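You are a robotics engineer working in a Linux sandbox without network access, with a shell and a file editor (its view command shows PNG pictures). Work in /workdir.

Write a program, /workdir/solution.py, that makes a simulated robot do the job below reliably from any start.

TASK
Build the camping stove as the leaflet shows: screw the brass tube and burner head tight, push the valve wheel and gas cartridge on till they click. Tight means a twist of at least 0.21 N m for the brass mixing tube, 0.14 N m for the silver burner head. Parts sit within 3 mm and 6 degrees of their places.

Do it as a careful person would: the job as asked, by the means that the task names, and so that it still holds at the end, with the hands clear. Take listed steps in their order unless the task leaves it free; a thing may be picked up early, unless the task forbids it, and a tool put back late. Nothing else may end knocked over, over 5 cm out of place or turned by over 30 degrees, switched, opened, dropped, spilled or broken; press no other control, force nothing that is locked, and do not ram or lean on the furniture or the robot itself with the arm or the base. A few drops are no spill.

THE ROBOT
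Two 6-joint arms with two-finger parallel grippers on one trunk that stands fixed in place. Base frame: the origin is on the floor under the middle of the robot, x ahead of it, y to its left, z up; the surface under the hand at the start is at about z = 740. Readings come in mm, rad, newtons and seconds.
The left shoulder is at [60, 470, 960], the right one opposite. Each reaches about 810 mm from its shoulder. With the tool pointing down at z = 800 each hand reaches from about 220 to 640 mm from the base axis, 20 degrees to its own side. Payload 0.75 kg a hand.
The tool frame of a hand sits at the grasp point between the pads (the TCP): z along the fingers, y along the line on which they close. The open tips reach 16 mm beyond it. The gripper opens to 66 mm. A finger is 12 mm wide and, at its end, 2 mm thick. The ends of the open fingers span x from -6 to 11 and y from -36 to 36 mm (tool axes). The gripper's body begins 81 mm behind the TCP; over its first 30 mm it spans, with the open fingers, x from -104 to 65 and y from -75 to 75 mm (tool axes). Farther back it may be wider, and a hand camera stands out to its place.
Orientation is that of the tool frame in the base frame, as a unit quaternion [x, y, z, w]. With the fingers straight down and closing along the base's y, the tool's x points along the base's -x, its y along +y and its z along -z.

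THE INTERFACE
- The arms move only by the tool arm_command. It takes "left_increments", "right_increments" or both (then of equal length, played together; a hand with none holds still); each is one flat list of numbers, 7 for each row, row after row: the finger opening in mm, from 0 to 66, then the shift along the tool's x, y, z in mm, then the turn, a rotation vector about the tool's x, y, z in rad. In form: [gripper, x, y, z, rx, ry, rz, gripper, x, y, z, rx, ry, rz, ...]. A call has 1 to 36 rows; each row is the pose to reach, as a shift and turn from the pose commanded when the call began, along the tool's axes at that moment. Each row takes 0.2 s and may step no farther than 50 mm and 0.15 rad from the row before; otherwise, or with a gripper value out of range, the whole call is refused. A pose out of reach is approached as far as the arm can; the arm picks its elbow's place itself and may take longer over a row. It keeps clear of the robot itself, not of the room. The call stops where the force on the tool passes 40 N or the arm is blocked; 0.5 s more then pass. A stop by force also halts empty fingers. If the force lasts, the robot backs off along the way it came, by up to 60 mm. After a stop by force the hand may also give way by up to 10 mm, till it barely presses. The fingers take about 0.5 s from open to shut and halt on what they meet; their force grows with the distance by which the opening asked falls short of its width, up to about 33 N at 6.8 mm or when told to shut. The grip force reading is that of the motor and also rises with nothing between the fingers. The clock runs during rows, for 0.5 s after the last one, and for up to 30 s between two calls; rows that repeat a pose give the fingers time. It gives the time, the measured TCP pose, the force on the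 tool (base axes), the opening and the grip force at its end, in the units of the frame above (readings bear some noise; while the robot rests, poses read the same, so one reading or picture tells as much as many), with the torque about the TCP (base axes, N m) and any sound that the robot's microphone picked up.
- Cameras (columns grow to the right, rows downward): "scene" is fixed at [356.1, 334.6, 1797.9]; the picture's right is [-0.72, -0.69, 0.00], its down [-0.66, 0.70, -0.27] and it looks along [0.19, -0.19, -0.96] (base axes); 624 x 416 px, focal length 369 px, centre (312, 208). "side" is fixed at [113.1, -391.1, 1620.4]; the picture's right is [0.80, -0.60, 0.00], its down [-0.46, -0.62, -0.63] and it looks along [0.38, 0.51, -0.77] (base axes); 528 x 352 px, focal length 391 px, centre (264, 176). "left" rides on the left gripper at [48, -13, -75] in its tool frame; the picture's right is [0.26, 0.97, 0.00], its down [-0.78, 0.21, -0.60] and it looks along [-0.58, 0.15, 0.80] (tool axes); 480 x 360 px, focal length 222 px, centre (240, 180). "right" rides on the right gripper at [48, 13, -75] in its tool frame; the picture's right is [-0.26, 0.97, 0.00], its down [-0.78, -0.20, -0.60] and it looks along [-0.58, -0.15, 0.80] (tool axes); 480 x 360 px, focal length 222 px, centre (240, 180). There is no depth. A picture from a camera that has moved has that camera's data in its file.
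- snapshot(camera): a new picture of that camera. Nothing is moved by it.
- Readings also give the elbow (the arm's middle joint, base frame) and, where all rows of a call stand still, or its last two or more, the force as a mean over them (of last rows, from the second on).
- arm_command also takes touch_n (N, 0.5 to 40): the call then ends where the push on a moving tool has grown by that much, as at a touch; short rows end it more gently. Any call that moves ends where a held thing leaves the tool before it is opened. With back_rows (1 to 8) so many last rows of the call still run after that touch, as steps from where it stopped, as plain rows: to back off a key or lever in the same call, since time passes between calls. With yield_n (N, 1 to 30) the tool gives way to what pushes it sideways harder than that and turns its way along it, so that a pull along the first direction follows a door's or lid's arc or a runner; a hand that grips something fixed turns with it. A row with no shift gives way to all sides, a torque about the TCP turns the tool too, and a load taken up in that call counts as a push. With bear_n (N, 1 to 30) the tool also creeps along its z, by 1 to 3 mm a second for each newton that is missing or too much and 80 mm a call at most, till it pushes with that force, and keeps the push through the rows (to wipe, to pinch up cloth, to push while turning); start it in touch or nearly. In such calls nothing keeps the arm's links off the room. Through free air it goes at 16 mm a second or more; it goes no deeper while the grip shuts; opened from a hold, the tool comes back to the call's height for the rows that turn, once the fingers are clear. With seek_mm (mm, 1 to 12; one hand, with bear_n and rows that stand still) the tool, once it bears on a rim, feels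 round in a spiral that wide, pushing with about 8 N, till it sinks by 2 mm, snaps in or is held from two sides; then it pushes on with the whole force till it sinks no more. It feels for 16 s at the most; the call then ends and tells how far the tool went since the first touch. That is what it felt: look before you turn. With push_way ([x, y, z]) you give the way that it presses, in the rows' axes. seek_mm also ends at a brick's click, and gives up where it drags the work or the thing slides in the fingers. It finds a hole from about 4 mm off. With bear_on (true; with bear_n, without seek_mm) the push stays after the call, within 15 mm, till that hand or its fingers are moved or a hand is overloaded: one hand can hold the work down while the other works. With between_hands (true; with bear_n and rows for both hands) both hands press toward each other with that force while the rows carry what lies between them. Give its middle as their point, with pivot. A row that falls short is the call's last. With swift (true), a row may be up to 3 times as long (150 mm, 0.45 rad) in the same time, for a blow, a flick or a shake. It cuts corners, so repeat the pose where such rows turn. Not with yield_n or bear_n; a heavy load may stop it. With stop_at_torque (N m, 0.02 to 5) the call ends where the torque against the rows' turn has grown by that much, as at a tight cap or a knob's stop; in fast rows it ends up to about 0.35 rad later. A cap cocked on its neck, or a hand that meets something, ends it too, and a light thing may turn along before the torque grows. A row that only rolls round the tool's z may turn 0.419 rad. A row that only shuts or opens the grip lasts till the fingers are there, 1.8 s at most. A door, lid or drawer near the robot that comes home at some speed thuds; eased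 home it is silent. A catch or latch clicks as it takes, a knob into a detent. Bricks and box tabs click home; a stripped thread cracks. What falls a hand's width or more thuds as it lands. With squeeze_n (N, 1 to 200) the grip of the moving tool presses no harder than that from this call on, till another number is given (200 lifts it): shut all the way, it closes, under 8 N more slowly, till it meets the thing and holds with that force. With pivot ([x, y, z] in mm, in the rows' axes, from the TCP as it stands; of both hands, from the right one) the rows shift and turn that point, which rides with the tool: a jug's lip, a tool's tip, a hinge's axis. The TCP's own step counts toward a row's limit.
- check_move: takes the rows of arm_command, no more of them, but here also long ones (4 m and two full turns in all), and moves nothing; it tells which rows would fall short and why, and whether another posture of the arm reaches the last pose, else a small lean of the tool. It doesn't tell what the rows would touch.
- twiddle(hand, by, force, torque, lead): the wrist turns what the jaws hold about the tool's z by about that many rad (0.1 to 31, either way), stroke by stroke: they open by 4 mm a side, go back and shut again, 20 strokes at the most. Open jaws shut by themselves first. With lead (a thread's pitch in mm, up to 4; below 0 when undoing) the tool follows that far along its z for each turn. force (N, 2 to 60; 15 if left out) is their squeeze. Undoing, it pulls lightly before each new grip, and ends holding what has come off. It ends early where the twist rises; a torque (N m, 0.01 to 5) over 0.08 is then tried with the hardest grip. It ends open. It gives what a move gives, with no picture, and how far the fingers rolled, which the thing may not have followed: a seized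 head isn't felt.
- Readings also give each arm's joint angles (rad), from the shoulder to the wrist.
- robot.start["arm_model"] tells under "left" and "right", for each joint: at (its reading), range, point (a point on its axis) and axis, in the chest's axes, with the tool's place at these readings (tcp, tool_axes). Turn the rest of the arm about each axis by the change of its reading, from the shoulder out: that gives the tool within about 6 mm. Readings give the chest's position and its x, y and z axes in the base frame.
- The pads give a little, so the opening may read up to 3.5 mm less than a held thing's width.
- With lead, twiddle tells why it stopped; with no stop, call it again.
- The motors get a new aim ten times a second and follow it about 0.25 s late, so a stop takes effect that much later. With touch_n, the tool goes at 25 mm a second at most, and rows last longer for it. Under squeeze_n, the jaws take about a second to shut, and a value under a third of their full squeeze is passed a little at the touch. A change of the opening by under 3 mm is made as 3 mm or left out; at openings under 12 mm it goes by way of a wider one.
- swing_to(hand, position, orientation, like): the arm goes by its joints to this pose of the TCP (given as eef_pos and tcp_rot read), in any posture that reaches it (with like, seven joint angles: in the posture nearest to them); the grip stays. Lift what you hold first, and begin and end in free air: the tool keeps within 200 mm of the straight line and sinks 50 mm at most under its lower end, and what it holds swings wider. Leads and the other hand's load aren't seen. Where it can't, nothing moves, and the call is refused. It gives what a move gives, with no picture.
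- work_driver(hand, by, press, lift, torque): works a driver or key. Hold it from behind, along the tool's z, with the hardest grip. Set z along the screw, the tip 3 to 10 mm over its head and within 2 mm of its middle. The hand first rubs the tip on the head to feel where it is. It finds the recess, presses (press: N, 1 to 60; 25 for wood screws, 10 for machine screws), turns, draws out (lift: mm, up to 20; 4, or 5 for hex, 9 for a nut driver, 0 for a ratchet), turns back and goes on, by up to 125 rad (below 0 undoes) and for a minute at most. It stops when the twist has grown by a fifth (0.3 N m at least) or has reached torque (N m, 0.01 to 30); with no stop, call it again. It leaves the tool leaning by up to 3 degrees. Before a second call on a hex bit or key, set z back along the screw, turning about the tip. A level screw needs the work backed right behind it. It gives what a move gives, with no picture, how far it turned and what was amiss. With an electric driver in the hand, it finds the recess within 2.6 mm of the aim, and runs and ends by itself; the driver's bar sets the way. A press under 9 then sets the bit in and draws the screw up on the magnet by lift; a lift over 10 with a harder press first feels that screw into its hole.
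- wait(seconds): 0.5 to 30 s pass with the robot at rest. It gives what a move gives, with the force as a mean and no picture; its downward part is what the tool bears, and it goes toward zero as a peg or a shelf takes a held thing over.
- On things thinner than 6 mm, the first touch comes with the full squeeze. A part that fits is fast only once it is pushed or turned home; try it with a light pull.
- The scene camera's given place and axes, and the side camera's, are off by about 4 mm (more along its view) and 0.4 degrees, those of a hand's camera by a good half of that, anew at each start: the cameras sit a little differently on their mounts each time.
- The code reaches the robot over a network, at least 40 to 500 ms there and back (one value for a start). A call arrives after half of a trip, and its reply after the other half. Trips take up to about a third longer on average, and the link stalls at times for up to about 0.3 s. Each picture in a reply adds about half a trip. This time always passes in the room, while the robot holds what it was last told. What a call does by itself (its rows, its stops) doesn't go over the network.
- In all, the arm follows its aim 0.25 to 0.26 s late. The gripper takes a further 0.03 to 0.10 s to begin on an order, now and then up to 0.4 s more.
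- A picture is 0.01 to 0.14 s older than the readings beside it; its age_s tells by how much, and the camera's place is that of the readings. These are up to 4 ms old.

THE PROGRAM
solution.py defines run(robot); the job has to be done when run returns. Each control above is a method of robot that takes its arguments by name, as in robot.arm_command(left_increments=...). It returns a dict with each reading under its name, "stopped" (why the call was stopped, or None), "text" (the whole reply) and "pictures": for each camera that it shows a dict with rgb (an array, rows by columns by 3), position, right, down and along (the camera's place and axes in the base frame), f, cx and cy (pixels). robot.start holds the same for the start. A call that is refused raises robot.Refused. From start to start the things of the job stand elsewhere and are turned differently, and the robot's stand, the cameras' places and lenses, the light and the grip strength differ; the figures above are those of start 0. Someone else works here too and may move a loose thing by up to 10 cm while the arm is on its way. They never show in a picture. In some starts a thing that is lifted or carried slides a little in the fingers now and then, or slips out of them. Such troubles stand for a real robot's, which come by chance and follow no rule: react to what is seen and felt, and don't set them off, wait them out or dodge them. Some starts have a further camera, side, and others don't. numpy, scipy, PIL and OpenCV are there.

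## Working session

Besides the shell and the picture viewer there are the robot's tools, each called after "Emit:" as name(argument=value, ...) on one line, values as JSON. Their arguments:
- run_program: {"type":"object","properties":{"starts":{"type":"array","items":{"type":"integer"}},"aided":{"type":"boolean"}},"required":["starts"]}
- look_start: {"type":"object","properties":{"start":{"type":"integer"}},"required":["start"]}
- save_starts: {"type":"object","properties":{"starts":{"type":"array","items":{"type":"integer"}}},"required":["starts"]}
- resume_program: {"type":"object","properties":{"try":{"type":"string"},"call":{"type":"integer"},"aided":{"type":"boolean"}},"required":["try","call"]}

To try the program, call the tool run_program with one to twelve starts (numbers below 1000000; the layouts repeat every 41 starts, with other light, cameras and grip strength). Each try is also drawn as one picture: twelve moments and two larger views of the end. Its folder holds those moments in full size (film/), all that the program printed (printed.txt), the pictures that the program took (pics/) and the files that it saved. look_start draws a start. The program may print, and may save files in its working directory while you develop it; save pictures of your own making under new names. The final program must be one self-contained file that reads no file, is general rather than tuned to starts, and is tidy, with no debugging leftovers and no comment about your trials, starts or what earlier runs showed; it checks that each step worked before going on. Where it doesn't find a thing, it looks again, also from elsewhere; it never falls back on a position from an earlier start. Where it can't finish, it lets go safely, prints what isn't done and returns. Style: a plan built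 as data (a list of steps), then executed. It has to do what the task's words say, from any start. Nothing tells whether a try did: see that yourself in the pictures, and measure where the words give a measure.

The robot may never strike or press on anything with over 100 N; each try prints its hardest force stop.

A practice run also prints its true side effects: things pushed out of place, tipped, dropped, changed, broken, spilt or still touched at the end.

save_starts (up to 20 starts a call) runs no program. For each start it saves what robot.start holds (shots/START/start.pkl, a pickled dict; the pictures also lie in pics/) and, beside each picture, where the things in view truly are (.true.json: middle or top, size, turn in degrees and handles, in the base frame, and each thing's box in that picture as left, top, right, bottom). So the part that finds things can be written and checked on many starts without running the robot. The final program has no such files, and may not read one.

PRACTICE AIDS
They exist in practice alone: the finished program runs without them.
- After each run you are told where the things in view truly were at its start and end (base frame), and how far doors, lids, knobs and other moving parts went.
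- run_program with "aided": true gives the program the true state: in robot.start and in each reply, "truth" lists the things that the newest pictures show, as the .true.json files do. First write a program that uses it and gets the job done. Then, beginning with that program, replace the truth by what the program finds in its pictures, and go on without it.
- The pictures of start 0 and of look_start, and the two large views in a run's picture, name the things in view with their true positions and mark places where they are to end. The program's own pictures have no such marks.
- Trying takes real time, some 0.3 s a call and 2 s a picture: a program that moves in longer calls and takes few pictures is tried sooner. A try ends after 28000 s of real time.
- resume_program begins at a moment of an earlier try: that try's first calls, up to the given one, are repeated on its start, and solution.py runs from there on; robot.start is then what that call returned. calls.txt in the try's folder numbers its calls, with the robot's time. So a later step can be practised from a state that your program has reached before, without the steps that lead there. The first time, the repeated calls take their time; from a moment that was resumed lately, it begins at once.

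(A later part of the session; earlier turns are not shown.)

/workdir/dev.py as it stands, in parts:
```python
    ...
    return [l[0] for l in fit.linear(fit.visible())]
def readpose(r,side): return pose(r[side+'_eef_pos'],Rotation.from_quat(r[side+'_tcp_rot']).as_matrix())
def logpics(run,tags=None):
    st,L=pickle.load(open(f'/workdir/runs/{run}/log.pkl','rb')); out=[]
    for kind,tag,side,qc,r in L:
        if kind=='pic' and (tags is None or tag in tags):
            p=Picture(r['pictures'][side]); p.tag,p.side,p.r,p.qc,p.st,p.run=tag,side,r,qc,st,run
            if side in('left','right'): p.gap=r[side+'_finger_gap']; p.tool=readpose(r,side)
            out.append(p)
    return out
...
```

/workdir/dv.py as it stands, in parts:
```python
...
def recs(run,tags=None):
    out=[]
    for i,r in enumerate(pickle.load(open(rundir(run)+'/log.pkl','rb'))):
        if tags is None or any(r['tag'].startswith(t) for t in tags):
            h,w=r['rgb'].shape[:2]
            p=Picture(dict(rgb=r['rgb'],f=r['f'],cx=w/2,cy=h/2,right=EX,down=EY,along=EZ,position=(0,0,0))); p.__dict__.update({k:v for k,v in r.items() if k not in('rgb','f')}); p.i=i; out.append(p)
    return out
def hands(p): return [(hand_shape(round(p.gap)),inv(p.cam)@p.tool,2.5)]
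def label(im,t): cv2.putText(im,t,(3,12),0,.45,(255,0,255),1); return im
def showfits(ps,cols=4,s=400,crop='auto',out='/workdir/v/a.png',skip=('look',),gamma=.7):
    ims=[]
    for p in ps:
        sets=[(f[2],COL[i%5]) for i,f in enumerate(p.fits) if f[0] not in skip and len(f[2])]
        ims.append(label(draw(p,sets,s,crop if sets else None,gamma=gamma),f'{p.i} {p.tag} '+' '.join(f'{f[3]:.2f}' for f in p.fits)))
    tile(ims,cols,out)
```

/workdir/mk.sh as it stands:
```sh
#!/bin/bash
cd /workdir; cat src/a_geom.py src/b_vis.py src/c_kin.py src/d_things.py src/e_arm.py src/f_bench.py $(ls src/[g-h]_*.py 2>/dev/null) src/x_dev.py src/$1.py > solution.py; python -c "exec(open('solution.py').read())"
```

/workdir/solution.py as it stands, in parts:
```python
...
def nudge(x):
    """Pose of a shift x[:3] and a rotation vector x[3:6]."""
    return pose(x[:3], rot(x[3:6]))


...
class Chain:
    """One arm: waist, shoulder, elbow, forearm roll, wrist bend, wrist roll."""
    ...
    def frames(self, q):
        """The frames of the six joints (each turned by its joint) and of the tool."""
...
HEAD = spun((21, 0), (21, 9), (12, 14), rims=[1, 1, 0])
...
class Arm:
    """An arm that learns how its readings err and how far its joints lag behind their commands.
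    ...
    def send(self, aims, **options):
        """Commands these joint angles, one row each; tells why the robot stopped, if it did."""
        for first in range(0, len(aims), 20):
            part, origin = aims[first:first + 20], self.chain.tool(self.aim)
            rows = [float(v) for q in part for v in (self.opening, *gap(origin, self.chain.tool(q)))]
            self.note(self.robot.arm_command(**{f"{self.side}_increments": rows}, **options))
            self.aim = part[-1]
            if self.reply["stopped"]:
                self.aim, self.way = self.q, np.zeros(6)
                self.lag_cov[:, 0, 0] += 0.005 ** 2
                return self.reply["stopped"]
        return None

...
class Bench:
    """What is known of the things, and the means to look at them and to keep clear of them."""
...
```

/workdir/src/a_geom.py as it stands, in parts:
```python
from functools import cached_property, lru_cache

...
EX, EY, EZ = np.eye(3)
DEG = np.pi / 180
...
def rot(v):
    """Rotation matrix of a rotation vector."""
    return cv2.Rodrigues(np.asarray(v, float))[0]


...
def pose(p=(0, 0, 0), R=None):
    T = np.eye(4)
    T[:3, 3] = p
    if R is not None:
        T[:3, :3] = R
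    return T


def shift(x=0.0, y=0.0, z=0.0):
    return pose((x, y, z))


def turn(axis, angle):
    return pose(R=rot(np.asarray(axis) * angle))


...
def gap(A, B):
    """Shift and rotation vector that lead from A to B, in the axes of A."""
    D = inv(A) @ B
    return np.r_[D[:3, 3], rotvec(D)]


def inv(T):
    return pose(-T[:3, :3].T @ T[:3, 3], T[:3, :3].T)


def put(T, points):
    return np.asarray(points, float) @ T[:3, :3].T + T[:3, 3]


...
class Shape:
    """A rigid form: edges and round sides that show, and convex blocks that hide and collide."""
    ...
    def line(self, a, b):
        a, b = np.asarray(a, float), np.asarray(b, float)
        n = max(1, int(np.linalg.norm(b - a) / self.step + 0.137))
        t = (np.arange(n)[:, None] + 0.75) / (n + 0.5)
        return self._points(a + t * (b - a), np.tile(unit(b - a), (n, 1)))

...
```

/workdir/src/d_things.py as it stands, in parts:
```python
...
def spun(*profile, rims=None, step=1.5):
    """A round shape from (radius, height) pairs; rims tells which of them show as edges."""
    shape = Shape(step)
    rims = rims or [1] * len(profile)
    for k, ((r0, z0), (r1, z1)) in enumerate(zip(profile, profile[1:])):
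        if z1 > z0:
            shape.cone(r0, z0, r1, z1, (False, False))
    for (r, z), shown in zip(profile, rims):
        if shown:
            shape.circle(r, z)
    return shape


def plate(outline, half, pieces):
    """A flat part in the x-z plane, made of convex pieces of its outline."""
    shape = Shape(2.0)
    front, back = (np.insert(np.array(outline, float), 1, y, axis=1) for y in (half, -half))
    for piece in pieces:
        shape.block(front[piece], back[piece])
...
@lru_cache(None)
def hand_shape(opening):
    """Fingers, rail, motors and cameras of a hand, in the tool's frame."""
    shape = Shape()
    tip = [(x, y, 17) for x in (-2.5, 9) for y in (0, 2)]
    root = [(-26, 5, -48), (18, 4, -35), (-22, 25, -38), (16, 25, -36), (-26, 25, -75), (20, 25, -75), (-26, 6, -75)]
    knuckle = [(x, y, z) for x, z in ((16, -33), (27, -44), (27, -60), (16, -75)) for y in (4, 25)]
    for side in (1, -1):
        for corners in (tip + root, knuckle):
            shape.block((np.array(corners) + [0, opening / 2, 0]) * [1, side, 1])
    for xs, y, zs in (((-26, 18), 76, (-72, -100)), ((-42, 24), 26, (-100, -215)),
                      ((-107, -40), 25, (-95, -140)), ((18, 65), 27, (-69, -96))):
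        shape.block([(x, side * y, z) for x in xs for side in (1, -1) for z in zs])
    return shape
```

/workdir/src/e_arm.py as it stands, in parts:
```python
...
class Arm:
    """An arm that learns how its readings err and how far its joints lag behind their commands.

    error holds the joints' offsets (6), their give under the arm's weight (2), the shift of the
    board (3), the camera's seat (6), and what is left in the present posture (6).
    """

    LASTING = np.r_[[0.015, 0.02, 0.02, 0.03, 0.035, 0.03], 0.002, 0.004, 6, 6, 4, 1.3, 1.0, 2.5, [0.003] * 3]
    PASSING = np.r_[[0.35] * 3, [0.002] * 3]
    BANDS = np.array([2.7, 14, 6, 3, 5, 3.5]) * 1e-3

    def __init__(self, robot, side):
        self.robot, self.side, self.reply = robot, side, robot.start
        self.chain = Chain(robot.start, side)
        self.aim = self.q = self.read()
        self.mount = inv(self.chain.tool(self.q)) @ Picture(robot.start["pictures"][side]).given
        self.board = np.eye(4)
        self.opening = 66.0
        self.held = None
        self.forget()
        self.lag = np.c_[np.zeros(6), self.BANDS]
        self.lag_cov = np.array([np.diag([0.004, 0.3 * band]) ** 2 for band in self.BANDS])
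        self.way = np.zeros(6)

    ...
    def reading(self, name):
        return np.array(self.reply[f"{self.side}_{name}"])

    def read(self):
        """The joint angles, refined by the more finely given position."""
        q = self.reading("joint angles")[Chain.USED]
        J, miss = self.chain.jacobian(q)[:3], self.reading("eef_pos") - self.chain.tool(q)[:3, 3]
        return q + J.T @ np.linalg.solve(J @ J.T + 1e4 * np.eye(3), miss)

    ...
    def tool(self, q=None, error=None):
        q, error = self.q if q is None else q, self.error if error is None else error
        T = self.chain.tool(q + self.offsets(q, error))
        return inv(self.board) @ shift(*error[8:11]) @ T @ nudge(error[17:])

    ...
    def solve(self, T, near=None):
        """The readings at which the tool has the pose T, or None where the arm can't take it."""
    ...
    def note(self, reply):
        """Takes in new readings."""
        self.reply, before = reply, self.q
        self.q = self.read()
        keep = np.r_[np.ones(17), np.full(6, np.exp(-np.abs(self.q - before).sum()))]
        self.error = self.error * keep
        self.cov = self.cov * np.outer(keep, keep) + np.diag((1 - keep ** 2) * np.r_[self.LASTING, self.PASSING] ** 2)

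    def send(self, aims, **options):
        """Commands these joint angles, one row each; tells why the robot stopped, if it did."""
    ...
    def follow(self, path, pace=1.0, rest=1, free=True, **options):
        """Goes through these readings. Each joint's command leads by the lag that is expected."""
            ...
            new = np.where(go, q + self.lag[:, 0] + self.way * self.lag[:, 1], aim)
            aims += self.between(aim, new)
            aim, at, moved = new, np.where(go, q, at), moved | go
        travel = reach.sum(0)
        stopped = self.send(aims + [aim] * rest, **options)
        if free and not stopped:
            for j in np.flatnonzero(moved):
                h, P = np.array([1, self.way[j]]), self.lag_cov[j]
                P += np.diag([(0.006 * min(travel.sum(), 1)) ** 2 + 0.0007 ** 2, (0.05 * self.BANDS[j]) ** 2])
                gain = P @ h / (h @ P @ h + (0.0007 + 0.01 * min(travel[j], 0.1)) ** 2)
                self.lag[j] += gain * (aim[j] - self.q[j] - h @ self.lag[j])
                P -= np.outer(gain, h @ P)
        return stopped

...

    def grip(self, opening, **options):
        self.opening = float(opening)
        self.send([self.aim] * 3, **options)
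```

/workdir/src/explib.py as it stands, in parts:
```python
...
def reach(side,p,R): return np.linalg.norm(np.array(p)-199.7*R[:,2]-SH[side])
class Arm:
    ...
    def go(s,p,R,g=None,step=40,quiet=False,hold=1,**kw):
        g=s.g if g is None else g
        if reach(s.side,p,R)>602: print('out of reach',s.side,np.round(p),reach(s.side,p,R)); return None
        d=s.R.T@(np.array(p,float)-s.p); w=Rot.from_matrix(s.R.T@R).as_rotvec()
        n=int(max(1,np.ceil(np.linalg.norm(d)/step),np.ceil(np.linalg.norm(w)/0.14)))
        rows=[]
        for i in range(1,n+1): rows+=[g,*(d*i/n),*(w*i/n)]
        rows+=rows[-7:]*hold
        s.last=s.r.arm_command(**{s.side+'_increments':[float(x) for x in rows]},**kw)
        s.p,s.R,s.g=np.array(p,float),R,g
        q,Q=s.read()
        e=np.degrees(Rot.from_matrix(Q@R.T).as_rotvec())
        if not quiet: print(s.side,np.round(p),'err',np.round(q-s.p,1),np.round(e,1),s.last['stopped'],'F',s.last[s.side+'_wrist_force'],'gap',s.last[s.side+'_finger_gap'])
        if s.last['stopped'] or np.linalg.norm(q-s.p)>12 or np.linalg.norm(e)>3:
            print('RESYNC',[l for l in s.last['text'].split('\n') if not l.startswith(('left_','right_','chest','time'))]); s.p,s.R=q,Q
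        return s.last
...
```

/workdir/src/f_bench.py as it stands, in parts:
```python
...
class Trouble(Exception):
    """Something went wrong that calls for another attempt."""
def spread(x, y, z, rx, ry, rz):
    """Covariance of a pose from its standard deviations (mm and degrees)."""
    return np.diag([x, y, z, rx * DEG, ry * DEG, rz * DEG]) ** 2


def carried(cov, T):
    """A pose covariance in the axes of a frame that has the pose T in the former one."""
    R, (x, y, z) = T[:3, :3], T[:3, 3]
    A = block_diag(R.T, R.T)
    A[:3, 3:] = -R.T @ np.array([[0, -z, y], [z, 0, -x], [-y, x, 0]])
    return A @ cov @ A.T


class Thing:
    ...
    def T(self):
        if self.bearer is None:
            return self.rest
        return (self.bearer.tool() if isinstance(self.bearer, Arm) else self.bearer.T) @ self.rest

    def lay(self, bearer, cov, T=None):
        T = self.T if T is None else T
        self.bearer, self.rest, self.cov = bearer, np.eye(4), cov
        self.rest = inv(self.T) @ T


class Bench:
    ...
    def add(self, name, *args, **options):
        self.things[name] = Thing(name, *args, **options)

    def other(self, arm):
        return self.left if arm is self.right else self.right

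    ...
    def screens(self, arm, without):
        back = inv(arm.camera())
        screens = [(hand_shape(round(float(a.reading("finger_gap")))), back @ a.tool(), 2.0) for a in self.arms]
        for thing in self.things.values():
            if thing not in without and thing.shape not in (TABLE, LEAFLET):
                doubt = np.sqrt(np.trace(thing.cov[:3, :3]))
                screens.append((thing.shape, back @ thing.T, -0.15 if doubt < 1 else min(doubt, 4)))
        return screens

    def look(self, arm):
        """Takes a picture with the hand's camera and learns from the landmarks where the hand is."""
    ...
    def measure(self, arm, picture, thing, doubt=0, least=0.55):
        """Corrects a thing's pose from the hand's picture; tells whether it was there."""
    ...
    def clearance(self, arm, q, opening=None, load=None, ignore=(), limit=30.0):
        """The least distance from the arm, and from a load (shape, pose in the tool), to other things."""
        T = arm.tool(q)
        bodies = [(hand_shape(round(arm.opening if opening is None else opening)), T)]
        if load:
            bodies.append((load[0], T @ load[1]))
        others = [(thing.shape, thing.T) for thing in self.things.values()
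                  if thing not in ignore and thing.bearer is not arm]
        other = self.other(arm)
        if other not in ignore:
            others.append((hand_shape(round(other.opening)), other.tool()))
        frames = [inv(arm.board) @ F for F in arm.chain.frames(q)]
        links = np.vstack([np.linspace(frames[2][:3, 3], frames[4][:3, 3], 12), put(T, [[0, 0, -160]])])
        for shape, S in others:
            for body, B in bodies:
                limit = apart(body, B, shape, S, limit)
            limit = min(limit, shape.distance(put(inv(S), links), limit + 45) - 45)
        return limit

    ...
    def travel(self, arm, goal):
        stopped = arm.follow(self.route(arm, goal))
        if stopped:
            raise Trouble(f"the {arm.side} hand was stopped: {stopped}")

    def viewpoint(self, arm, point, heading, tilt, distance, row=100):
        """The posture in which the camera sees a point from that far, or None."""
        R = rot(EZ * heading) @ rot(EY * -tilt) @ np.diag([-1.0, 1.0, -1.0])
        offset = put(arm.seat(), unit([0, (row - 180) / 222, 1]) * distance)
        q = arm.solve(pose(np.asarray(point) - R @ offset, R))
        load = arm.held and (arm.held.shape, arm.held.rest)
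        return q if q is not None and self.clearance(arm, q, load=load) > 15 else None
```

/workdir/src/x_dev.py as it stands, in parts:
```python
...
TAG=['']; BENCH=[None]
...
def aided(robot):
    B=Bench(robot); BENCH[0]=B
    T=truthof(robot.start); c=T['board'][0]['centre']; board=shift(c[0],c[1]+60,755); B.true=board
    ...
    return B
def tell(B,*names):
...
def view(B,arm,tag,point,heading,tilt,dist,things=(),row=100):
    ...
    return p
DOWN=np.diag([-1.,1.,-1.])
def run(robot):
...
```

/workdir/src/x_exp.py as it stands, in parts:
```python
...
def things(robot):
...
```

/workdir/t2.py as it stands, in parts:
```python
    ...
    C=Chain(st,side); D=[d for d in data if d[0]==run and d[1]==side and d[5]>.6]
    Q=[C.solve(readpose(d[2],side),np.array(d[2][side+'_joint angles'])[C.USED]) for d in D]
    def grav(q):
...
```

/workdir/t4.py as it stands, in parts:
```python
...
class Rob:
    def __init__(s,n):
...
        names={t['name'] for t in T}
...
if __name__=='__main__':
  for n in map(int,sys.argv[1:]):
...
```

```bash
cd /workdir
python - <<'E'
s=open('src/e_arm.py').read()
s=s.replace('''    BANDS = np.array([2.7, 14, 6, 3, 5, 3.5]) * 1e-3
''','''    BANDS = np.array([2.7, 14, 5.5, 2.5, 4.5, 3.5]) * 1e-3  # friction holds a joint within these
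    SCATTER = np.array([1.1, 1.8, 2.3, 2.2, 3.2, 2.0]) * 1e-3  # and this is how evenly it lands
''')
s=s.replace("np.diag([0.004, 0.3 * band])","np.diag([0.007, 0.25 * band])")
s=s.replace("P += np.diag([(0.006 * min(travel.sum(), 1)) ** 2 + 0.0007 ** 2, (0.05 * self.BANDS[j]) ** 2])","P += np.diag([0.003 ** 2 * min(travel.sum(), 2) + 0.0004 ** 2, (0.03 * self.BANDS[j]) ** 2])")
s=s.replace("(0.0007 + 0.01 * min(travel[j], 0.1)) ** 2","(self.SCATTER[j] + 0.01 * min(travel[j], 0.1)) ** 2")
s=s[:s.index("    def grip(self")]+'''    def glide(self, T, **options):
        """Moves the tool straight to T."""
        path = self.line(T)
        if path is None:
            raise Trouble(f"the {self.side} hand can't reach that far")
        return self.follow(path, **options)

    def trim(self, goal, lead, slack):
        """The readings that best bring the frame lead (in the tool) to goal, and the present misfit.

        Each joint that moves adds its scatter, so only those are used that are worth it.
        """
        here = self.tool() @ lead
        miss = gap(here, goal) / slack
        J = np.array([gap(here, self.tool(self.q + d) @ lead) / slack for d in 1e-5 * np.eye(6)]).T / 1e-5
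        noise = (J ** 2).sum(0) * self.SCATTER ** 2
        best = miss @ miss, np.zeros(6)
        for used in itertools.product((0, 1), repeat=6):
            A = J * used
            step = np.linalg.solve(A.T @ A + np.eye(6) / 0.05 ** 2, A.T @ miss)
            cost = ((miss - J @ step) ** 2).sum() + 0.6 * noise @ used
            best = min(best, (cost, step), key=lambda pair: pair[0])
        return self.q + best[1], miss @ miss

    def settle(self, goal, lead=np.eye(4), slack=(0.4, 0.4, 0.8), tries=7):
        """Corrects the posture till the frame lead is within slack (mm, its own axes) of goal."""
        for _ in range(tries):
            q, misfit = self.trim(goal, lead, np.r_[slack, [0.015] * 3])
            if misfit < 2 or np.abs(q - self.q).max() < 0.0008:
                break
            self.follow([q])

    def grip(self, opening, **options):
        """Opens or shuts the fingers; gives the gap that they come to."""
        self.opening = float(opening)
        self.send([self.aim] * 4, **options)
        return float(self.reading("finger_gap"))
'''
open('src/e_arm.py','w').write(s)
s=open('src/a_geom.py').read()
s=s.replace("from functools","import itertools\nfrom functools")
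open('src/a_geom.py','w').write(s)
s=open('src/f_bench.py').read()
s=s.replace("limit = min(limit, shape.distance(put(inv(S), links), limit + 45) - 45)","limit = min(limit, shape.distance(put(inv(S), links), limit + 32) - 32)")
s=s.replace("links = np.vstack([np.linspace(frames[2][:3, 3], frames[4][:3, 3], 12), put(T, [[0, 0, -160]])])","links = np.linspace(frames[2][:3, 3], frames[4][:3, 3], 16)")
open('src/f_bench.py','w').write(s)
s=open('src/g_grasp.py').read()
s=s.replace("round_grasps(6, 1.2)","round_grasps(6, 2.4)").replace("round_grasps(9, 2)","round_grasps(11, 3.5)").replace("round_grasps(9, 4.6,","round_grasps(9, 5.6,").replace("round_grasps(15, 4)","round_grasps(15, 5)")
s=s.replace("way.cost += (6 - room) ** 2 / 8 * (thing.shape is not HEAD)","way.cost += (6 - room) ** 2 / 8")
s=s.replace('''                if room < 0.8:
''','''                if room < 1:
''')
s=s.replace('''            room = 6.0
''','''            room = most = sort.room
''').replace("(6 - room) ** 2 / 8","4 * (1 - room / most) ** 2")
s=s.replace("def __init__(self, width, opening, grasps, turns):\n        self.width, self.opening = width, opening","def __init__(self, width, opening, room, grasps, turns):\n        self.width, self.opening, self.room = width, opening, room")
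for a,b in(("54.1, 66,","54.1, 66, 3,"),("19.6, 40,","19.6, 40, 4,"),("42.2, 60,","42.2, 60, 1.5,"),("25, 42,","25, 42, 2.5,"),("3, 16,","3, 16, 6,"),("2, 14,","2, 14, 6,"),("65, 66,","65, 66, 4,")): s=s.replace("Sort("+a,"Sort("+b)
open('src/g_grasp.py','w').write(s)
E
cat > src/h_skill.py <<'E'


# ---------------------------------------------------------------- skills
LYING = spread(1.0, 1.0, 0.2, 0.2, 0.2, 1.0)
FIRM = spread(0.1, 0.1, 0.1, 0.1, 0.1, 0.1)


class Worker:
    """Takes parts, carries them and sets them down."""

    def __init__(self, bench):
        self.bench, self.robot, self.things = bench, bench.robot, bench.things
        self.planner = Planner(bench)

    def park(self, arm):
        """Takes a hand up and out to its own side."""
        side = 1 if arm is self.bench.left else -1
        goal = arm.chain.solve(shift(370, side * 400, 1040) @ DOWN)
        if np.abs(goal - arm.q).max() > 0.1:
            self.bench.travel(arm, goal)

    def calibrate(self, arm):
        """Looks at the stove and the racks from several sides, to learn how the readings err."""
        bench = self.bench
        self.park(bench.other(arm))
        toward = inv(arm.board)[:3, :3] @ (arm.board[:3, 3] - arm.chain.shoulder)
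        bearing = np.arctan2(toward[1], toward[0])
        seen = 0
        for heading, distance in ((0, 340), (1.0, 300), (-1.0, 290), (0, 230), (1.9, 260), (-1.9, 260), (-0.5, 200)):
            point = (0, 50 if arm is bench.left else -30, 20)
            views = (bench.viewpoint(arm, point, bearing + heading * share, tilt, distance + more)
                     for more in (0, 60) for share in (1, 0.7, 0.4) for tilt in np.arange(0.1, 1.2, 0.2))
            q = next((q for q in views if q is not None), None)
            if q is not None:
                bench.travel(arm, q)
                seen += bench.look(arm).located
        if seen < 3:
            raise Trouble(f"the {arm.side} hand doesn't recognise the stove")

    def hover(self, arm, T, near=None):
        q = arm.solve(T, near)
        if q is None:
            raise Trouble(f"the {arm.side} hand can't reach that far")
        self.bench.travel(arm, q)

    def pick(self, thing, way, out):
        """Takes a part in the planned way and draws it out by that shift."""
        arm, bench, sort = way.arm, self.bench, SORTS[thing.shape]
        thing.rest, thing.landmark = thing.rest @ inv(thing.T) @ way.T, False
        arm.opening = sort.opening
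        self.hover(arm, thing.T @ way.grasp @ shift(z=-45), way.q)
        for back in (22, 0):
            if not bench.measure(arm, bench.look(arm), thing, LYING):
                raise Trouble(f"the {thing.name} isn't where it was")
            arm.glide(thing.T @ way.grasp @ shift(z=-back), pace=0.5)
            arm.settle(thing.T @ way.grasp @ shift(z=-back), slack=(0.9, 0.9, 0.7))
        width = arm.grip(0)
        NOTE("pick", thing.name, "gap", width, "off", gap(thing.T @ way.grasp, arm.tool()))
        if not sort.width - 4.5 < width < sort.width + 2:
            raise Trouble(f"the fingers shut to {width:.0f} mm on the {thing.name}")
        self.take(arm, thing)
        arm.glide(pose(out) @ arm.tool(), pace=0.4, free=False)

    def take(self, arm, thing):
        """Notes that the hand holds a part, which the fingers have centred and set straight."""
        rest = inv(arm.tool()) @ thing.T
        rest = pose(R=rot(np.cross(rest[:3, 1] * np.sign(rest[1, 1]), EY))) @ rest
        rest[1, 3] = 0
        thing.bearer, thing.rest, arm.held = arm, rest, thing
        thing.cov = carried(spread(0.8, 0.3, 0.8, 0.3, 1.2, 0.3), rest)

    def let_go(self, arm, bearer, cov, T=None):
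        """Opens the hand and backs it away."""
        thing = arm.held
        thing.lay(bearer, cov, T)
        arm.held = None
        arm.grip(SORTS[thing.shape].opening)
        arm.glide(arm.tool() @ shift(z=-45), pace=0.5, free=False)
E
cat >> src/x_dev.py <<'E'
def NOTE(*a): print(f'[{max(x.reply["time_s"] for x in BENCH[0].arms):.0f}]',*[np.round(x,2) if isinstance(x,float) else x for x in a])
def odd(arm): return [l for l in arm.reply['text'].split('\n') if not l.startswith(('left_','right_','chest','time')) and 'joints allow' not in l]
E
cat > src/e6.py <<'E'
def main(robot):
    B=aided(robot); L,R=B.arms; W=Worker(B); P=W.planner; T=B.things; VERB[0]=0
    W.calibrate(L); W.calibrate(R); VERB[0]=1
    body=T['body']
    def direct(t,S,out,arms=(R,)):
        a=P.options(t,t.T,np.array([0,0,22.]),arms); b=P.options(t,S,out,arms); so=SORTS[t.shape]
        k=min((k for k in a if k in b),key=lambda k:a[k].cost+b[k].cost+so.grasps[k[1]][1]); return a[k],b[k]
    def state(tag,arm,t,S):
        g=gap(S,t.T); NOTE(tag,g[:3],g[3:]/DEG,'F',arm.reading('wrist_force'),'M',arm.reading('moment'),'gap',arm.reading('finger_gap'),odd(arm))
    def show(arm,t):
        tl=arm.tool(); o=B.other(arm); 
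        W.hover(arm,pose(put(inv(B.true),[380,0,900]))@pose(R=tl[:3,:3]))
        for h,tilt in((-1.6,1.5),(-1.2,1.3)): view(B,o,'under',t.T[:3,3],h,tilt,150,[t.name],row=70)
        W.park(o)
    def lower(t,S,depth,steps):
        a,b=direct(t,S,np.array([0,0,depth+20.])); arm=a.arm; TAG[0]=t.name
        W.pick(t,a,np.array([0,0,22.])); tell(B,t.name)
        if t.name!='dish': show(arm,t)
        TAG[0]=t.name; S=b.T
        W.hover(arm,S@shift(z=depth+20)@inv(t.rest),b.q)
        for h in (depth+20,depth+2.5):
            arm.glide(S@shift(z=h)@inv(t.rest),pace=.5); arm.settle(S@shift(z=h),t.rest)
            p=B.look(arm); B.measure(arm,p,t); state('hover',arm,t,S)
        arm.settle(S@shift(z=h),t.rest); state('settled',arm,t,S)
        for h in steps:
            arm.glide(S@shift(z=h)@inv(t.rest),pace=.2,free=False); state(f'to {h}',arm,t,S)
        tell(B,t.name,'body'); return arm,S
    t=T['dish']; arm,S=lower(t,shift(z=38.44)@turn(EZ,np.pi/2),10.8,(8,4,0,-3,-6,0))
    W.let_go(arm,body,LYING,S); B.measure(arm,B.look(arm),t); tell(B,'dish','body'); state('dish',arm,t,S)
    for name,S,depth in(('tube',shift(z=50.44),12.3),('head',shift(z=76.4),9)):
        t=T[name]; arm,S=lower(t,S,depth,(depth-2,depth-5,depth-8,depth-12,depth-5))
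        W.let_go(arm,body,LYING); tell(B,name); B.measure(arm,B.look(arm),t,spread(1,1,2,1,1,.01))
        G=pinch((0,0,6 if name=='tube' else 2.5),0); w=P.reach(arm,t,[pose(t.T[:3,3])@s for s in SORTS[t.shape].turns],G,np.array([0,0,1.]))
        W.hover(arm,w.T@G@shift(z=-40),w.q); arm.glide(w.T@G,pace=.5); arm.settle(w.T@G)
        for k in range(3):
            arm.note(robot.twiddle(hand=arm.side,by=6.28 if k<2 else 31,lead=1.5,force=15,**({'torque':.3} if k==2 else {}))); arm.aim=arm.q
            NOTE('twiddle',odd(arm),gap(w.T@G,arm.tool()),arm.reading('moment'),arm.reading('finger_gap')); tell(B,name,'body')
            q=arm.q; arm.opening=SORTS[t.shape].opening; arm.send([arm.aim]*3); print('  resync',(arm.q-q)*1e3)
        arm.glide(arm.tool()@shift(z=-45)); B.measure(arm,B.look(arm),t,spread(1,1,4,1,1,.01)); state(name,arm,t,S)
    t=T['wheel']; arm,S=lower(t,shift(0,-94.1,53),9.5,(7,4,0,-4,-8,-12,-16,-22,-28,0))
    W.let_go(arm,body,LYING); tell(B,'wheel','body'); B.look(arm)
E
./mk.sh e6
```

```text
(no output)
```

Emit:
run_program(starts=[25], aided=true)

```text
start 25: the program crashed; ended at 0 s after 0 calls; force stops 0; side effects: none; picture: runs/009_start25/film.png
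truly, at the start (base frame, mm): black slotted dish middle [398.0, -405.0, 763.0], turned -90.0 degrees; steel pot arm middle [324.0, 289.0, 789.0], turned 0.0 degrees; steel pot arm middle [324.0, 239.0, 789.0], turned 0.0 degrees; steel pot arm middle [324.0, 189.0, 789.0], turned 0.0 degrees; gold wind petal middle [458.0, 324.0, 784.0], turned 0.0 degrees; gold wind petal middle [458.0, 284.0, 784.0], turned 0.0 degrees; gold wind petal middle [458.0, 244.0, 784.0], turned 0.0 degrees; gold wind petal middle [458.0, 204.0, 784.0], turned 0.0 degrees; gold wind petal middle [458.0, 164.0, 784.0], turned 0.0 degrees; gold wind petal middle [458.0, 124.0, 784.0], turned 0.0 degrees; brass mixing tube middle [442.0, -258.0, 772.0], turned 86.0 degrees; silver burner head middle [301.0, -18.0, 762.0], turned -3.0 degrees; black valve wheel middle [357.0, -254.0, 763.0], turned -37.0 degrees; blue gas cartridge middle [523.0, -233.0, 787.0], turned -180.0 degrees; orange stove body middle [408.0, -34.0, 786.0], turned -90.0 degrees; stove board middle [408.0, -60.0, 753.0], turned -90.0 degrees
truly, at the end (base frame, mm): black slotted dish middle [398.0, -405.0, 763.0], turned -90.0 degrees; steel pot arm middle [324.0, 289.0, 789.0], turned 0.0 degrees; steel pot arm middle [324.0, 239.0, 789.0], turned 0.0 degrees; steel pot arm middle [324.0, 189.0, 789.0], turned 0.0 degrees; gold wind petal middle [458.0, 324.0, 784.0], turned 0.0 degrees; gold wind petal middle [458.0, 284.0, 784.0], turned 0.0 degrees; gold wind petal middle [458.0, 244.0, 784.0], turned 0.0 degrees; gold wind petal middle [458.0, 204.0, 784.0], turned 0.0 degrees; gold wind petal middle [458.0, 164.0, 784.0], turned 0.0 degrees; gold wind petal middle [458.0, 124.0, 784.0], turned 0.0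 degrees; brass mixing tube middle [442.0, -258.0, 772.0], turned 86.0 degrees; silver burner head middle [301.0, -18.0, 762.0], turned -3.0 degrees; black valve wheel middle [357.0, -254.0, 763.0], turned -37.0 degrees; blue gas cartridge middle [523.0, -233.0, 787.0], turned -180.0 degrees; orange stove body middle [408.0, -34.0, 786.0], turned -90.0 degrees; stove board middle [408.0, -60.0, 753.0], turned -90.0 degrees
Traceback (most recent call last):
  File "solution.py", line 1151, in run
    try: main(robot)
         ~~~~^^^^^^^
  File "solution.py", line 1157, in main
    W.calibrate(L); W.calibrate(R); VERB[0]=1
    ~~~~~~~~~~~^^^
  File "solution.py", line 1057, in calibrate
    self.park(bench.other(arm))
    ~~~~~~~~~^^^^^^^^^^^^^^^^^^
  File "solution.py", line 1050, in park
    goal = arm.chain.solve(shift(370, side * 400, 1040) @ DOWN)
                           ~~~~~~~~~~~~~~~~~~~~~~~~~~~~~^~~~~~
ValueError: matmul: Input operand 1 has a mismatch in its core dimension 0, with gufunc signature (n?,k),(k,m?)->(n?,m?) (size 3 is different from 4)
```

```bash
cd /workdir && cat $(ls -d runs/* | tail -1)/printed.txt | cut -c1-230 | head -90
```

```text
Traceback (most recent call last):
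  File "solution.py", line 1151, in run
    try: main(robot)
         ~~~~^^^^^^^
  File "solution.py", line 1157, in main
    W.calibrate(L); W.calibrate(R); VERB[0]=1
    ~~~~~~~~~~~^^^
  File "solution.py", line 1057, in calibrate
    self.park(bench.other(arm))
    ~~~~~~~~~^^^^^^^^^^^^^^^^^^
  File "solution.py", line 1050, in park
    goal = arm.chain.solve(shift(370, side * 400, 1040) @ DOWN)
                           ~~~~~~~~~~~~~~~~~~~~~~~~~~~~~^~~~~~
ValueError: matmul: Input operand 1 has a mismatch in its core dimension 0, with gufunc signature (n?,k),(k,m?)->(n?,m?) (size 3 is different from 4)
```

```bash
cd /workdir && sed -i '/^DOWN=/d' src/x_dev.py && ./mk.sh e6 && cat > mock.py <<'E'
"""kinematic stand-in for smoke tests: python mock.py START"""
import json,sys
exec(open('solution.py').read())
class Mock:
    class Refused(Exception): pass
    def __init__(s,n):
        s.start=pickle.load(open(f'shots/{n}/start.pkl','rb')); T=json.load(open(f'shots/{n}/pics/000_scene.true.json'))['things']
        names={t['name'] for t in T}
        s.start['truth']=T+[t for t in json.load(open(f'shots/{n}/pics/000_side.true.json'))['things'] if t['name'] not in names]
        s.C={k:Chain(s.start,k) for k in('left','right')}; s.r=dict(s.start); s.r['text']=''; s.calls=s.pics=0
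        s.q={k:np.array(s.start[k+'_joint angles'])[Chain.USED] for k in s.C}; s.g={k:66 for k in s.C}
    def reply(s):
        s.r=dict(s.r); s.calls+=1
        for k,C in s.C.items():
            s.r[k+'_joint angles']=np.insert(s.q[k],2,0); s.r[k+'_eef_pos']=C.tool(s.q[k])[:3,3]
            g=s.g[k]; B=BENCH[0]; a=B.left if k=='left' else B.right
            for t in B.things.values():
                if t.shape in SORTS and t.shape.distance(put(inv(t.T)@a.tool(s.q[k]),[[3,0,10],[3,0,0]]),5)<2.5: g=max(g,SORTS[t.shape].width-1.5)
            s.r[k+'_finger_gap']=g
        return s.r
    def arm_command(s,**kw):
        for k,C in s.C.items():
            if k+'_increments' in kw:
                rows=np.array(kw[k+'_increments']).reshape(-1,7); T0=P=C.tool(s.q[k]); assert len(rows)<=36
                for r in rows:
                    T=T0@nudge(r[1:]); d=gap(P,T); assert np.linalg.norm(d[:3])<50 and np.linalg.norm(d[3:])<.15,d
                    s.q[k]=C.solve(T,s.q[k]); P=T; s.g[k]=r[0]; s.r['time_s']+=.2
                    assert (s.q[k]>C.low).all() and (s.q[k]<C.high).all(),s.q[k]
        s.r['time_s']+=.5; return s.reply()
    def snapshot(s,camera): s.pics+=1; return s.start
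    def wait(s,**k): return s.reply()
    twiddle=wait
def _look(s,arm):
    s.robot.pics+=1; p=type('P',(),{})(); p.located=True; return p
Bench.look=_look; Bench.measure=lambda s,*a,**k:True; Arm.BANDS=Arm.BANDS*1e-3
def save(): pass
def tell(*a): pass
if __name__=='__main__':
  for n in sys.argv[1:]:
    m=Mock(int(n)); t0=time.time(); run(m); print('start',n,'calls',m.calls,'pics',m.pics,'robot s',round(m.r['time_s']),'cpu',round(time.time()-t0))
E
python mock.py 25 | tail -5 | cut -c1-200
```

```text
[347] to -16 [ -0.  -0. -16.] [-0.  0.  0.] F [ 0.6 -0.1 -1.5] M [ 0.03 -0.07  0.03] gap 23.5 ['']
[348] to -22 [ -0.  -0. -22.] [-0.  0.  0.] F [ 0.6 -0.1 -1.5] M [ 0.03 -0.07  0.03] gap 23.5 ['']
[350] to -28 [ -0.  -0. -28.] [-0.  0.  0.] F [ 0.6 -0.1 -1.5] M [ 0.03 -0.07  0.03] gap 23.5 ['']
[352] to 0 [ 0.   -0.    0.02] [-0. -0.  0.] F [ 0.6 -0.1 -1.5] M [ 0.03 -0.07  0.03] gap 0.0 ['']
start 25 calls 148 pics 42 robot s 355 cpu 13
```

Emit:
run_program(starts=[25], aided=true)

```text
start 25: the program crashed; ended at 41 s after 18 calls; force stops 0; side effects: none; picture: runs/010_start25/film.png
truly, at the start (base frame, mm): black slotted dish middle [398.0, -405.0, 763.0], turned -90.0 degrees; steel pot arm middle [324.0, 289.0, 789.0], turned 0.0 degrees; steel pot arm middle [324.0, 239.0, 789.0], turned 0.0 degrees; steel pot arm middle [324.0, 189.0, 789.0], turned 0.0 degrees; gold wind petal middle [458.0, 324.0, 784.0], turned 0.0 degrees; gold wind petal middle [458.0, 284.0, 784.0], turned 0.0 degrees; gold wind petal middle [458.0, 244.0, 784.0], turned 0.0 degrees; gold wind petal middle [458.0, 204.0, 784.0], turned 0.0 degrees; gold wind petal middle [458.0, 164.0, 784.0], turned 0.0 degrees; gold wind petal middle [458.0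, 124.0, 784.0], turned 0.0 degrees; brass mixing tube middle [442.0, -258.0, 772.0], turned 86.0 degrees; silver burner head middle [301.0, -18.0, 762.0], turned -3.0 degrees; black valve wheel middle [357.0, -254.0, 763.0], turned -37.0 degrees; blue gas cartridge middle [523.0, -233.0, 787.0], turned -180.0 degrees; orange stove body middle [408.0, -34.0, 786.0], turned -90.0 degrees; stove board middle [408.0, -60.0, 753.0], turned -90.0 degrees
truly, at the end (base frame, mm): black slotted dish middle [398.0, -405.0, 763.0], turned -90.0 degrees; steel pot arm middle [324.0, 289.0, 789.0], turned 0.0 degrees; steel pot arm middle [324.0, 239.0, 789.0], turned 0.0 degrees; steel pot arm middle [324.0, 189.0, 789.0], turned 0.0 degrees; gold wind petal middle [458.0, 324.0, 784.0], turned 0.0 degrees; gold wind petal middle [458.0, 284.0, 784.0], turned 0.0 degrees; gold wind petal middle [458.0, 244.0, 784.0], turned 0.0 degrees; gold wind petal middle [458.0, 204.0, 784.0], turned 0.0 degrees; gold wind petal middle [458.0, 164.0, 784.0], turned 0.0 degrees; gold wind petal middle [458.0, 124.0, 784.0], turned 0.0 degrees; brass mixing tube middle [442.0, -258.0, 772.0], turned 86.0 degrees; silver burner head middle [301.0, -18.0, 762.0], turned -3.0 degrees; black valve wheel middle [357.0, -254.0, 763.0], turned -37.0 degrees; blue gas cartridge middle [523.0, -233.0, 787.0], turned -180.0 degrees; orange stove body middle [408.0, -34.0, 786.0], turned -90.0 degrees; stove board middle [408.0, -60.0, 753.0], turned -90.0 degrees
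Traceback (most recent call last):
  File "solution.py", line 1150, in run
    try: main(robot)
         ~~~~^^^^^^^
  File "solution.py", line 1156, in main
    W.calibrate(L); W.calibrate(R); VERB[0]=1
    ~~~~~~~~~~~^^^
  File "solution.py", line 1070, in calibrate
    raise Trouble(f"the {arm.side} hand doesn't recognise the stove")
<run_path>.Trouble: the left hand doesn't recognise the stove
```

```bash
cd /workdir && cat $(ls -d runs/* | tail -1)/printed.txt | grep -v ' look ' | cut -c1-260 | head -90
```

```text
Traceback (most recent call last):
  File "solution.py", line 1150, in run
    try: main(robot)
         ~~~~^^^^^^^
  File "solution.py", line 1156, in main
    W.calibrate(L); W.calibrate(R); VERB[0]=1
    ~~~~~~~~~~~^^^
  File "solution.py", line 1070, in calibrate
    raise Trouble(f"the {arm.side} hand doesn't recognise the stove")
<run_path>.Trouble: the left hand doesn't recognise the stove
```

```bash
cd /workdir && cat > t.py <<'E'
exec(open('dv.py').read())
ps=recs('010')
for p in ps: p.fits=[(f[0],f[1],f[2][::2],f[3]) for f in p.fits]
showfits(ps[:6],3,1.05,None,skip=())
E
python t.py
```

```text
(no output)
```

View /workdir/v/a.png

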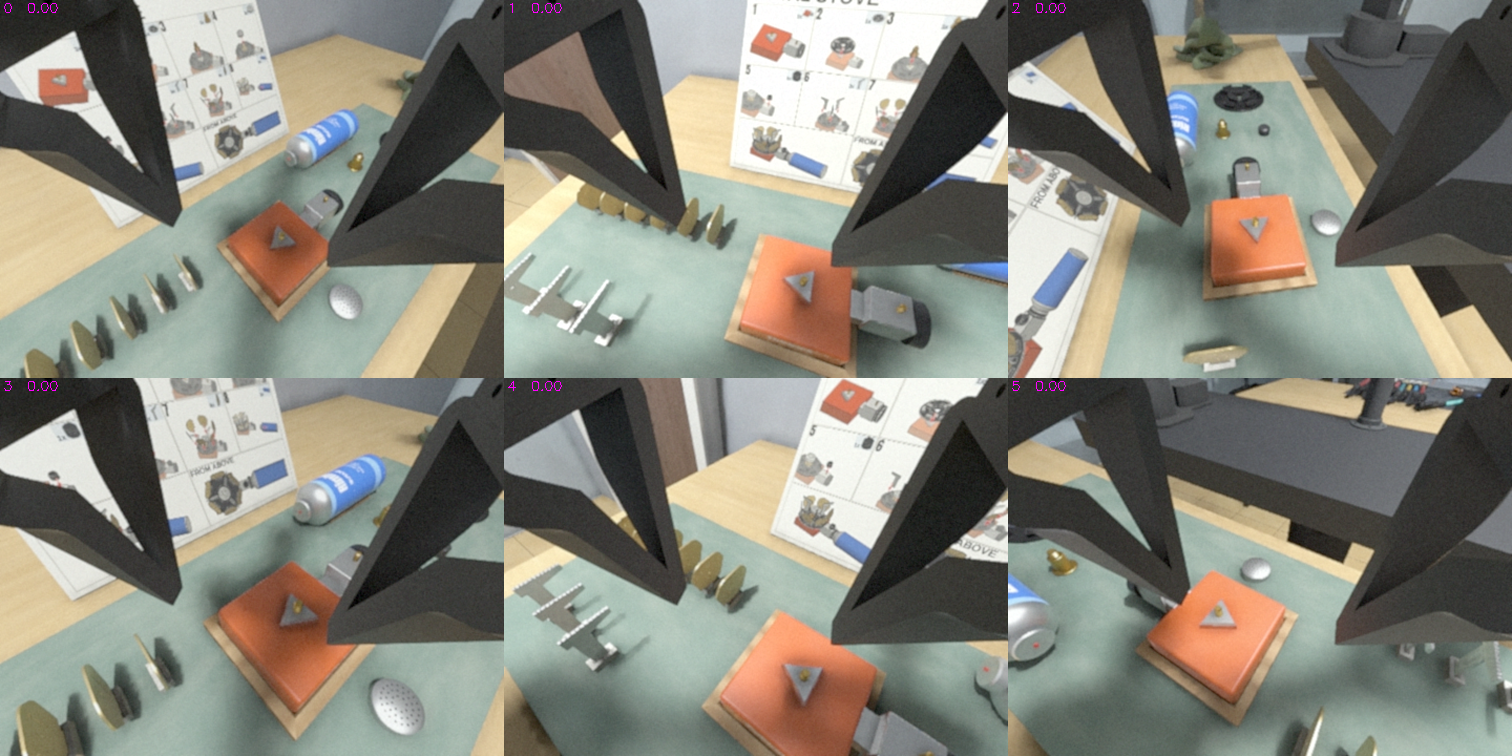

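```bash
cd /workdir && python - <<'E'
s=open('src/d_things.py').read()
s=s.replace('''def hand_shape(opening):
    """Fingers, rail, motors and cameras of a hand, in the tool's frame."""
''','''def finger_shape(opening):
    """Both fingers, in the tool's frame."""
''')
s=s.replace('''    for xs, y, zs in (((-26''','''    return shape


@lru_cache(None)
def hand_shape(opening):
    """The fingers with the rail, motors and cameras behind them."""
    shape = Shape().add(finger_shape(opening))
    for xs, y, zs in (((-26''')
open('src/d_things.py','w').write(s)
s=open('src/f_bench.py').read()
s=s.replace('''        screens = [(hand_shape(round(float(a.reading("finger_gap")))), back @ a.tool(), 2.0) for a in self.arms]
''','''        screens = [(shape(round(float(a.reading("finger_gap")))), back @ a.tool(), 1.5)
                   for shape, a in ((finger_shape, arm), (hand_shape, self.other(arm)))]
''')
open('src/f_bench.py','w').write(s)
E
sed -i 's/hand_shape(round(p.gap))/finger_shape(round(p.gap))/' dv.py; ./mk.sh e6
```

```text
(no output)
```

Emit:
run_program(starts=[25], aided=true)

```text
start 25: the program crashed; ended at 366 s after 173 calls; force stops 0; side effects: none; picture: runs/011_start25/film.png
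truly, at the start (base frame, mm): black slotted dish middle [398.0, -405.0, 763.0], turned -90.0 degrees; steel pot arm middle [324.0, 289.0, 789.0], turned 0.0 degrees; steel pot arm middle [324.0, 239.0, 789.0], turned 0.0 degrees; steel pot arm middle [324.0, 189.0, 789.0], turned 0.0 degrees; gold wind petal middle [458.0, 324.0, 784.0], turned 0.0 degrees; gold wind petal middle [458.0, 284.0, 784.0], turned 0.0 degrees; gold wind petal middle [458.0, 244.0, 784.0], turned 0.0 degrees; gold wind petal middle [458.0, 204.0, 784.0], turned 0.0 degrees; gold wind petal middle [458.0, 164.0, 784.0], turned 0.0 degrees; gold wind petal middle [458.0, 124.0, 784.0], turned 0.0 degrees; brass mixing tube middle [442.0, -258.0, 772.0], turned 86.0 degrees; silver burner head middle [301.0, -18.0, 762.0], turned -3.0 degrees; black valve wheel middle [357.0, -254.0, 763.0], turned -37.0 degrees; blue gas cartridge middle [523.0, -233.0, 787.0], turned -180.0 degrees; orange stove body middle [408.0, -34.0, 786.0], turned -90.0 degrees; stove board middle [408.0, -60.0, 753.0], turned -90.0 degrees
truly, at the end (base frame, mm): black slotted dish middle [408.0, 0.0, 801.0], turned -90.0 degrees; steel pot arm middle [324.0, 288.0, 789.0], turned 0.0 degrees; steel pot arm middle [324.0, 238.0, 789.0], turned 0.0 degrees; steel pot arm middle [324.0, 188.0, 789.0], turned 0.0 degrees; gold wind petal middle [458.0, 323.0, 784.0], turned 0.0 degrees; gold wind petal middle [458.0, 283.0, 784.0], turned 0.0 degrees; gold wind petal middle [458.0, 243.0, 784.0], turned 0.0 degrees; gold wind petal middle [458.0, 203.0, 784.0], turned 0.0 degrees; gold wind petal middle [458.0, 163.0, 784.0], turned 0.0 degrees; gold wind petal middle [458.0, 123.0, 784.0], turned 0.0 degrees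; brass mixing tube middle [407.0, 0.0, 825.0], turned 103.0 degrees; silver burner head middle [301.0, -18.0, 762.0], turned -3.0 degrees; black valve wheel middle [357.0, -254.0, 763.0], turned -37.0 degrees; blue gas cartridge middle [523.0, -233.0, 787.0], turned -180.0 degrees; orange stove body middle [407.0, -33.0, 786.0], turned -90.0 degrees; stove board middle [408.0, -60.0, 753.0], turned -90.0 degrees
 0.03 -0.18  0.14] F [-11.2 -15.4   1.9] M [ 0.23 -0.16 -0.03] gap 18.9 []
[266] to 7.300000000000001 [ 0.84 -0.63 12.59] [ 0.02 -0.37  0.07] F [ 5.2  6.3 10.6] M [-0.36  0.26  0.01] gap 18.9 []
[268] to 4.300000000000001 [ 1.18 -0.78 12.21] [-0.   -0.49  0.06] F [ 0.8 -0.3 12.2] M [-0.33  0.29  0.02] gap 18.9 []
[270] to 0.3000000000000007 [ 0.37 -0.71  6.8 ] [ 0.02 -0.31  0.04] F [ 3.   3.9 13.4] M [-0.41  0.21  0.04] gap 18.9 []
[271] to 7.300000000000001 [ 0.11 -0.54  6.87] [ 0.03  0.13 -0.05] F [-2.9 -4.5  1. ] M [0.15 0.17 0.01] gap 18.9 []
   truth tube [-1.  0. 72.] yaw 119.0 tilt 0 [54. 89.]
   truth body [ -1. -33.  31.] yaw -90.0 tilt 0 [ 0. 63.]
   truth tube [-1.  0. 72.] yaw 119.0 tilt 0 [54. 89.]
  r look n351 sup0.81 z1.2 [-0.33  0.06 -0.16 -0.06  0.02 -0.01]
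  r tube n219 sup0.76 z1.8 [ 0.24  0.7  -3.04 -0.58 -0.56 -0.  ]
[324] twiddle ['fingers rolled: 6.144', 'strokes: 5', 'stopped: the arm has no room for the strokes'] [ 1.09  1.62  0.28  0.02  0.01 -0.48] [ 0.05 -0.27  0.  ] 19.2
   truth tube [ 0.  0. 71.] yaw 119.0 tilt 0 [53. 88.]
   truth body [  0. -33.  31.] yaw -90.0 tilt 0 [ 0. 63.]
  resync [-2.12  0.29 -1.54  0.61  2.36  2.  ]
[327] twiddle ['fingers rolled: 0.0', 'strokes: 0', 'stopped: the grip shut on nothing'] [ 0.79  2.54 -0.91  0.02  0.01 -0.48] [-0.24  0.3  -0.03] 19.2
   truth tube [ 0. -1. 71.] yaw 119.0 tilt 1 [53. 89.]
   truth body [  0. -34.  32.] yaw -90.0 tilt 1 [-1. 64.]
  resync [-0.15  0.01  0.69  0.94 -3.21  3.  ]
[364] twiddle ['fingers rolled: 0.035', 'strokes: 3', 'stopped: the arm has no room for the strokes'] [ 1.82  0.94 -3.36  0.03  0.02 -0.47] [ 0.   -0.24  0.03] 18.6
   truth tube [ 0.  0. 71.] yaw 103.0 tilt 0 [53. 88.]
   truth body [ -1. -33.  32.] yaw -90.0 tilt 0 [ 0. 63.]
  resync [-9.75 -0.25 -0.19 -0.25 -0.08  0.  ]
Traceback (most recent call last):
  File "solution.py", line 1158, in run
    try: main(robot)
         ~~~~^^^^^^^
  File "solution.py", line 1200, in main
    arm.glide(arm.tool()@shift(z=-45)); B.measure(arm,B.look(arm),t,spread(1,1,4,1,1,.01)); state(name,arm,t,S)
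    ~~~~~~~~~^^^^^^^^^^^^^^^^^^^^^^^^^
  File "solution.py", line 729, in glide
    raise Trouble(f"the {self.side} hand can't reach that far")
<run_path>.Trouble: the right hand can't reach that far
```

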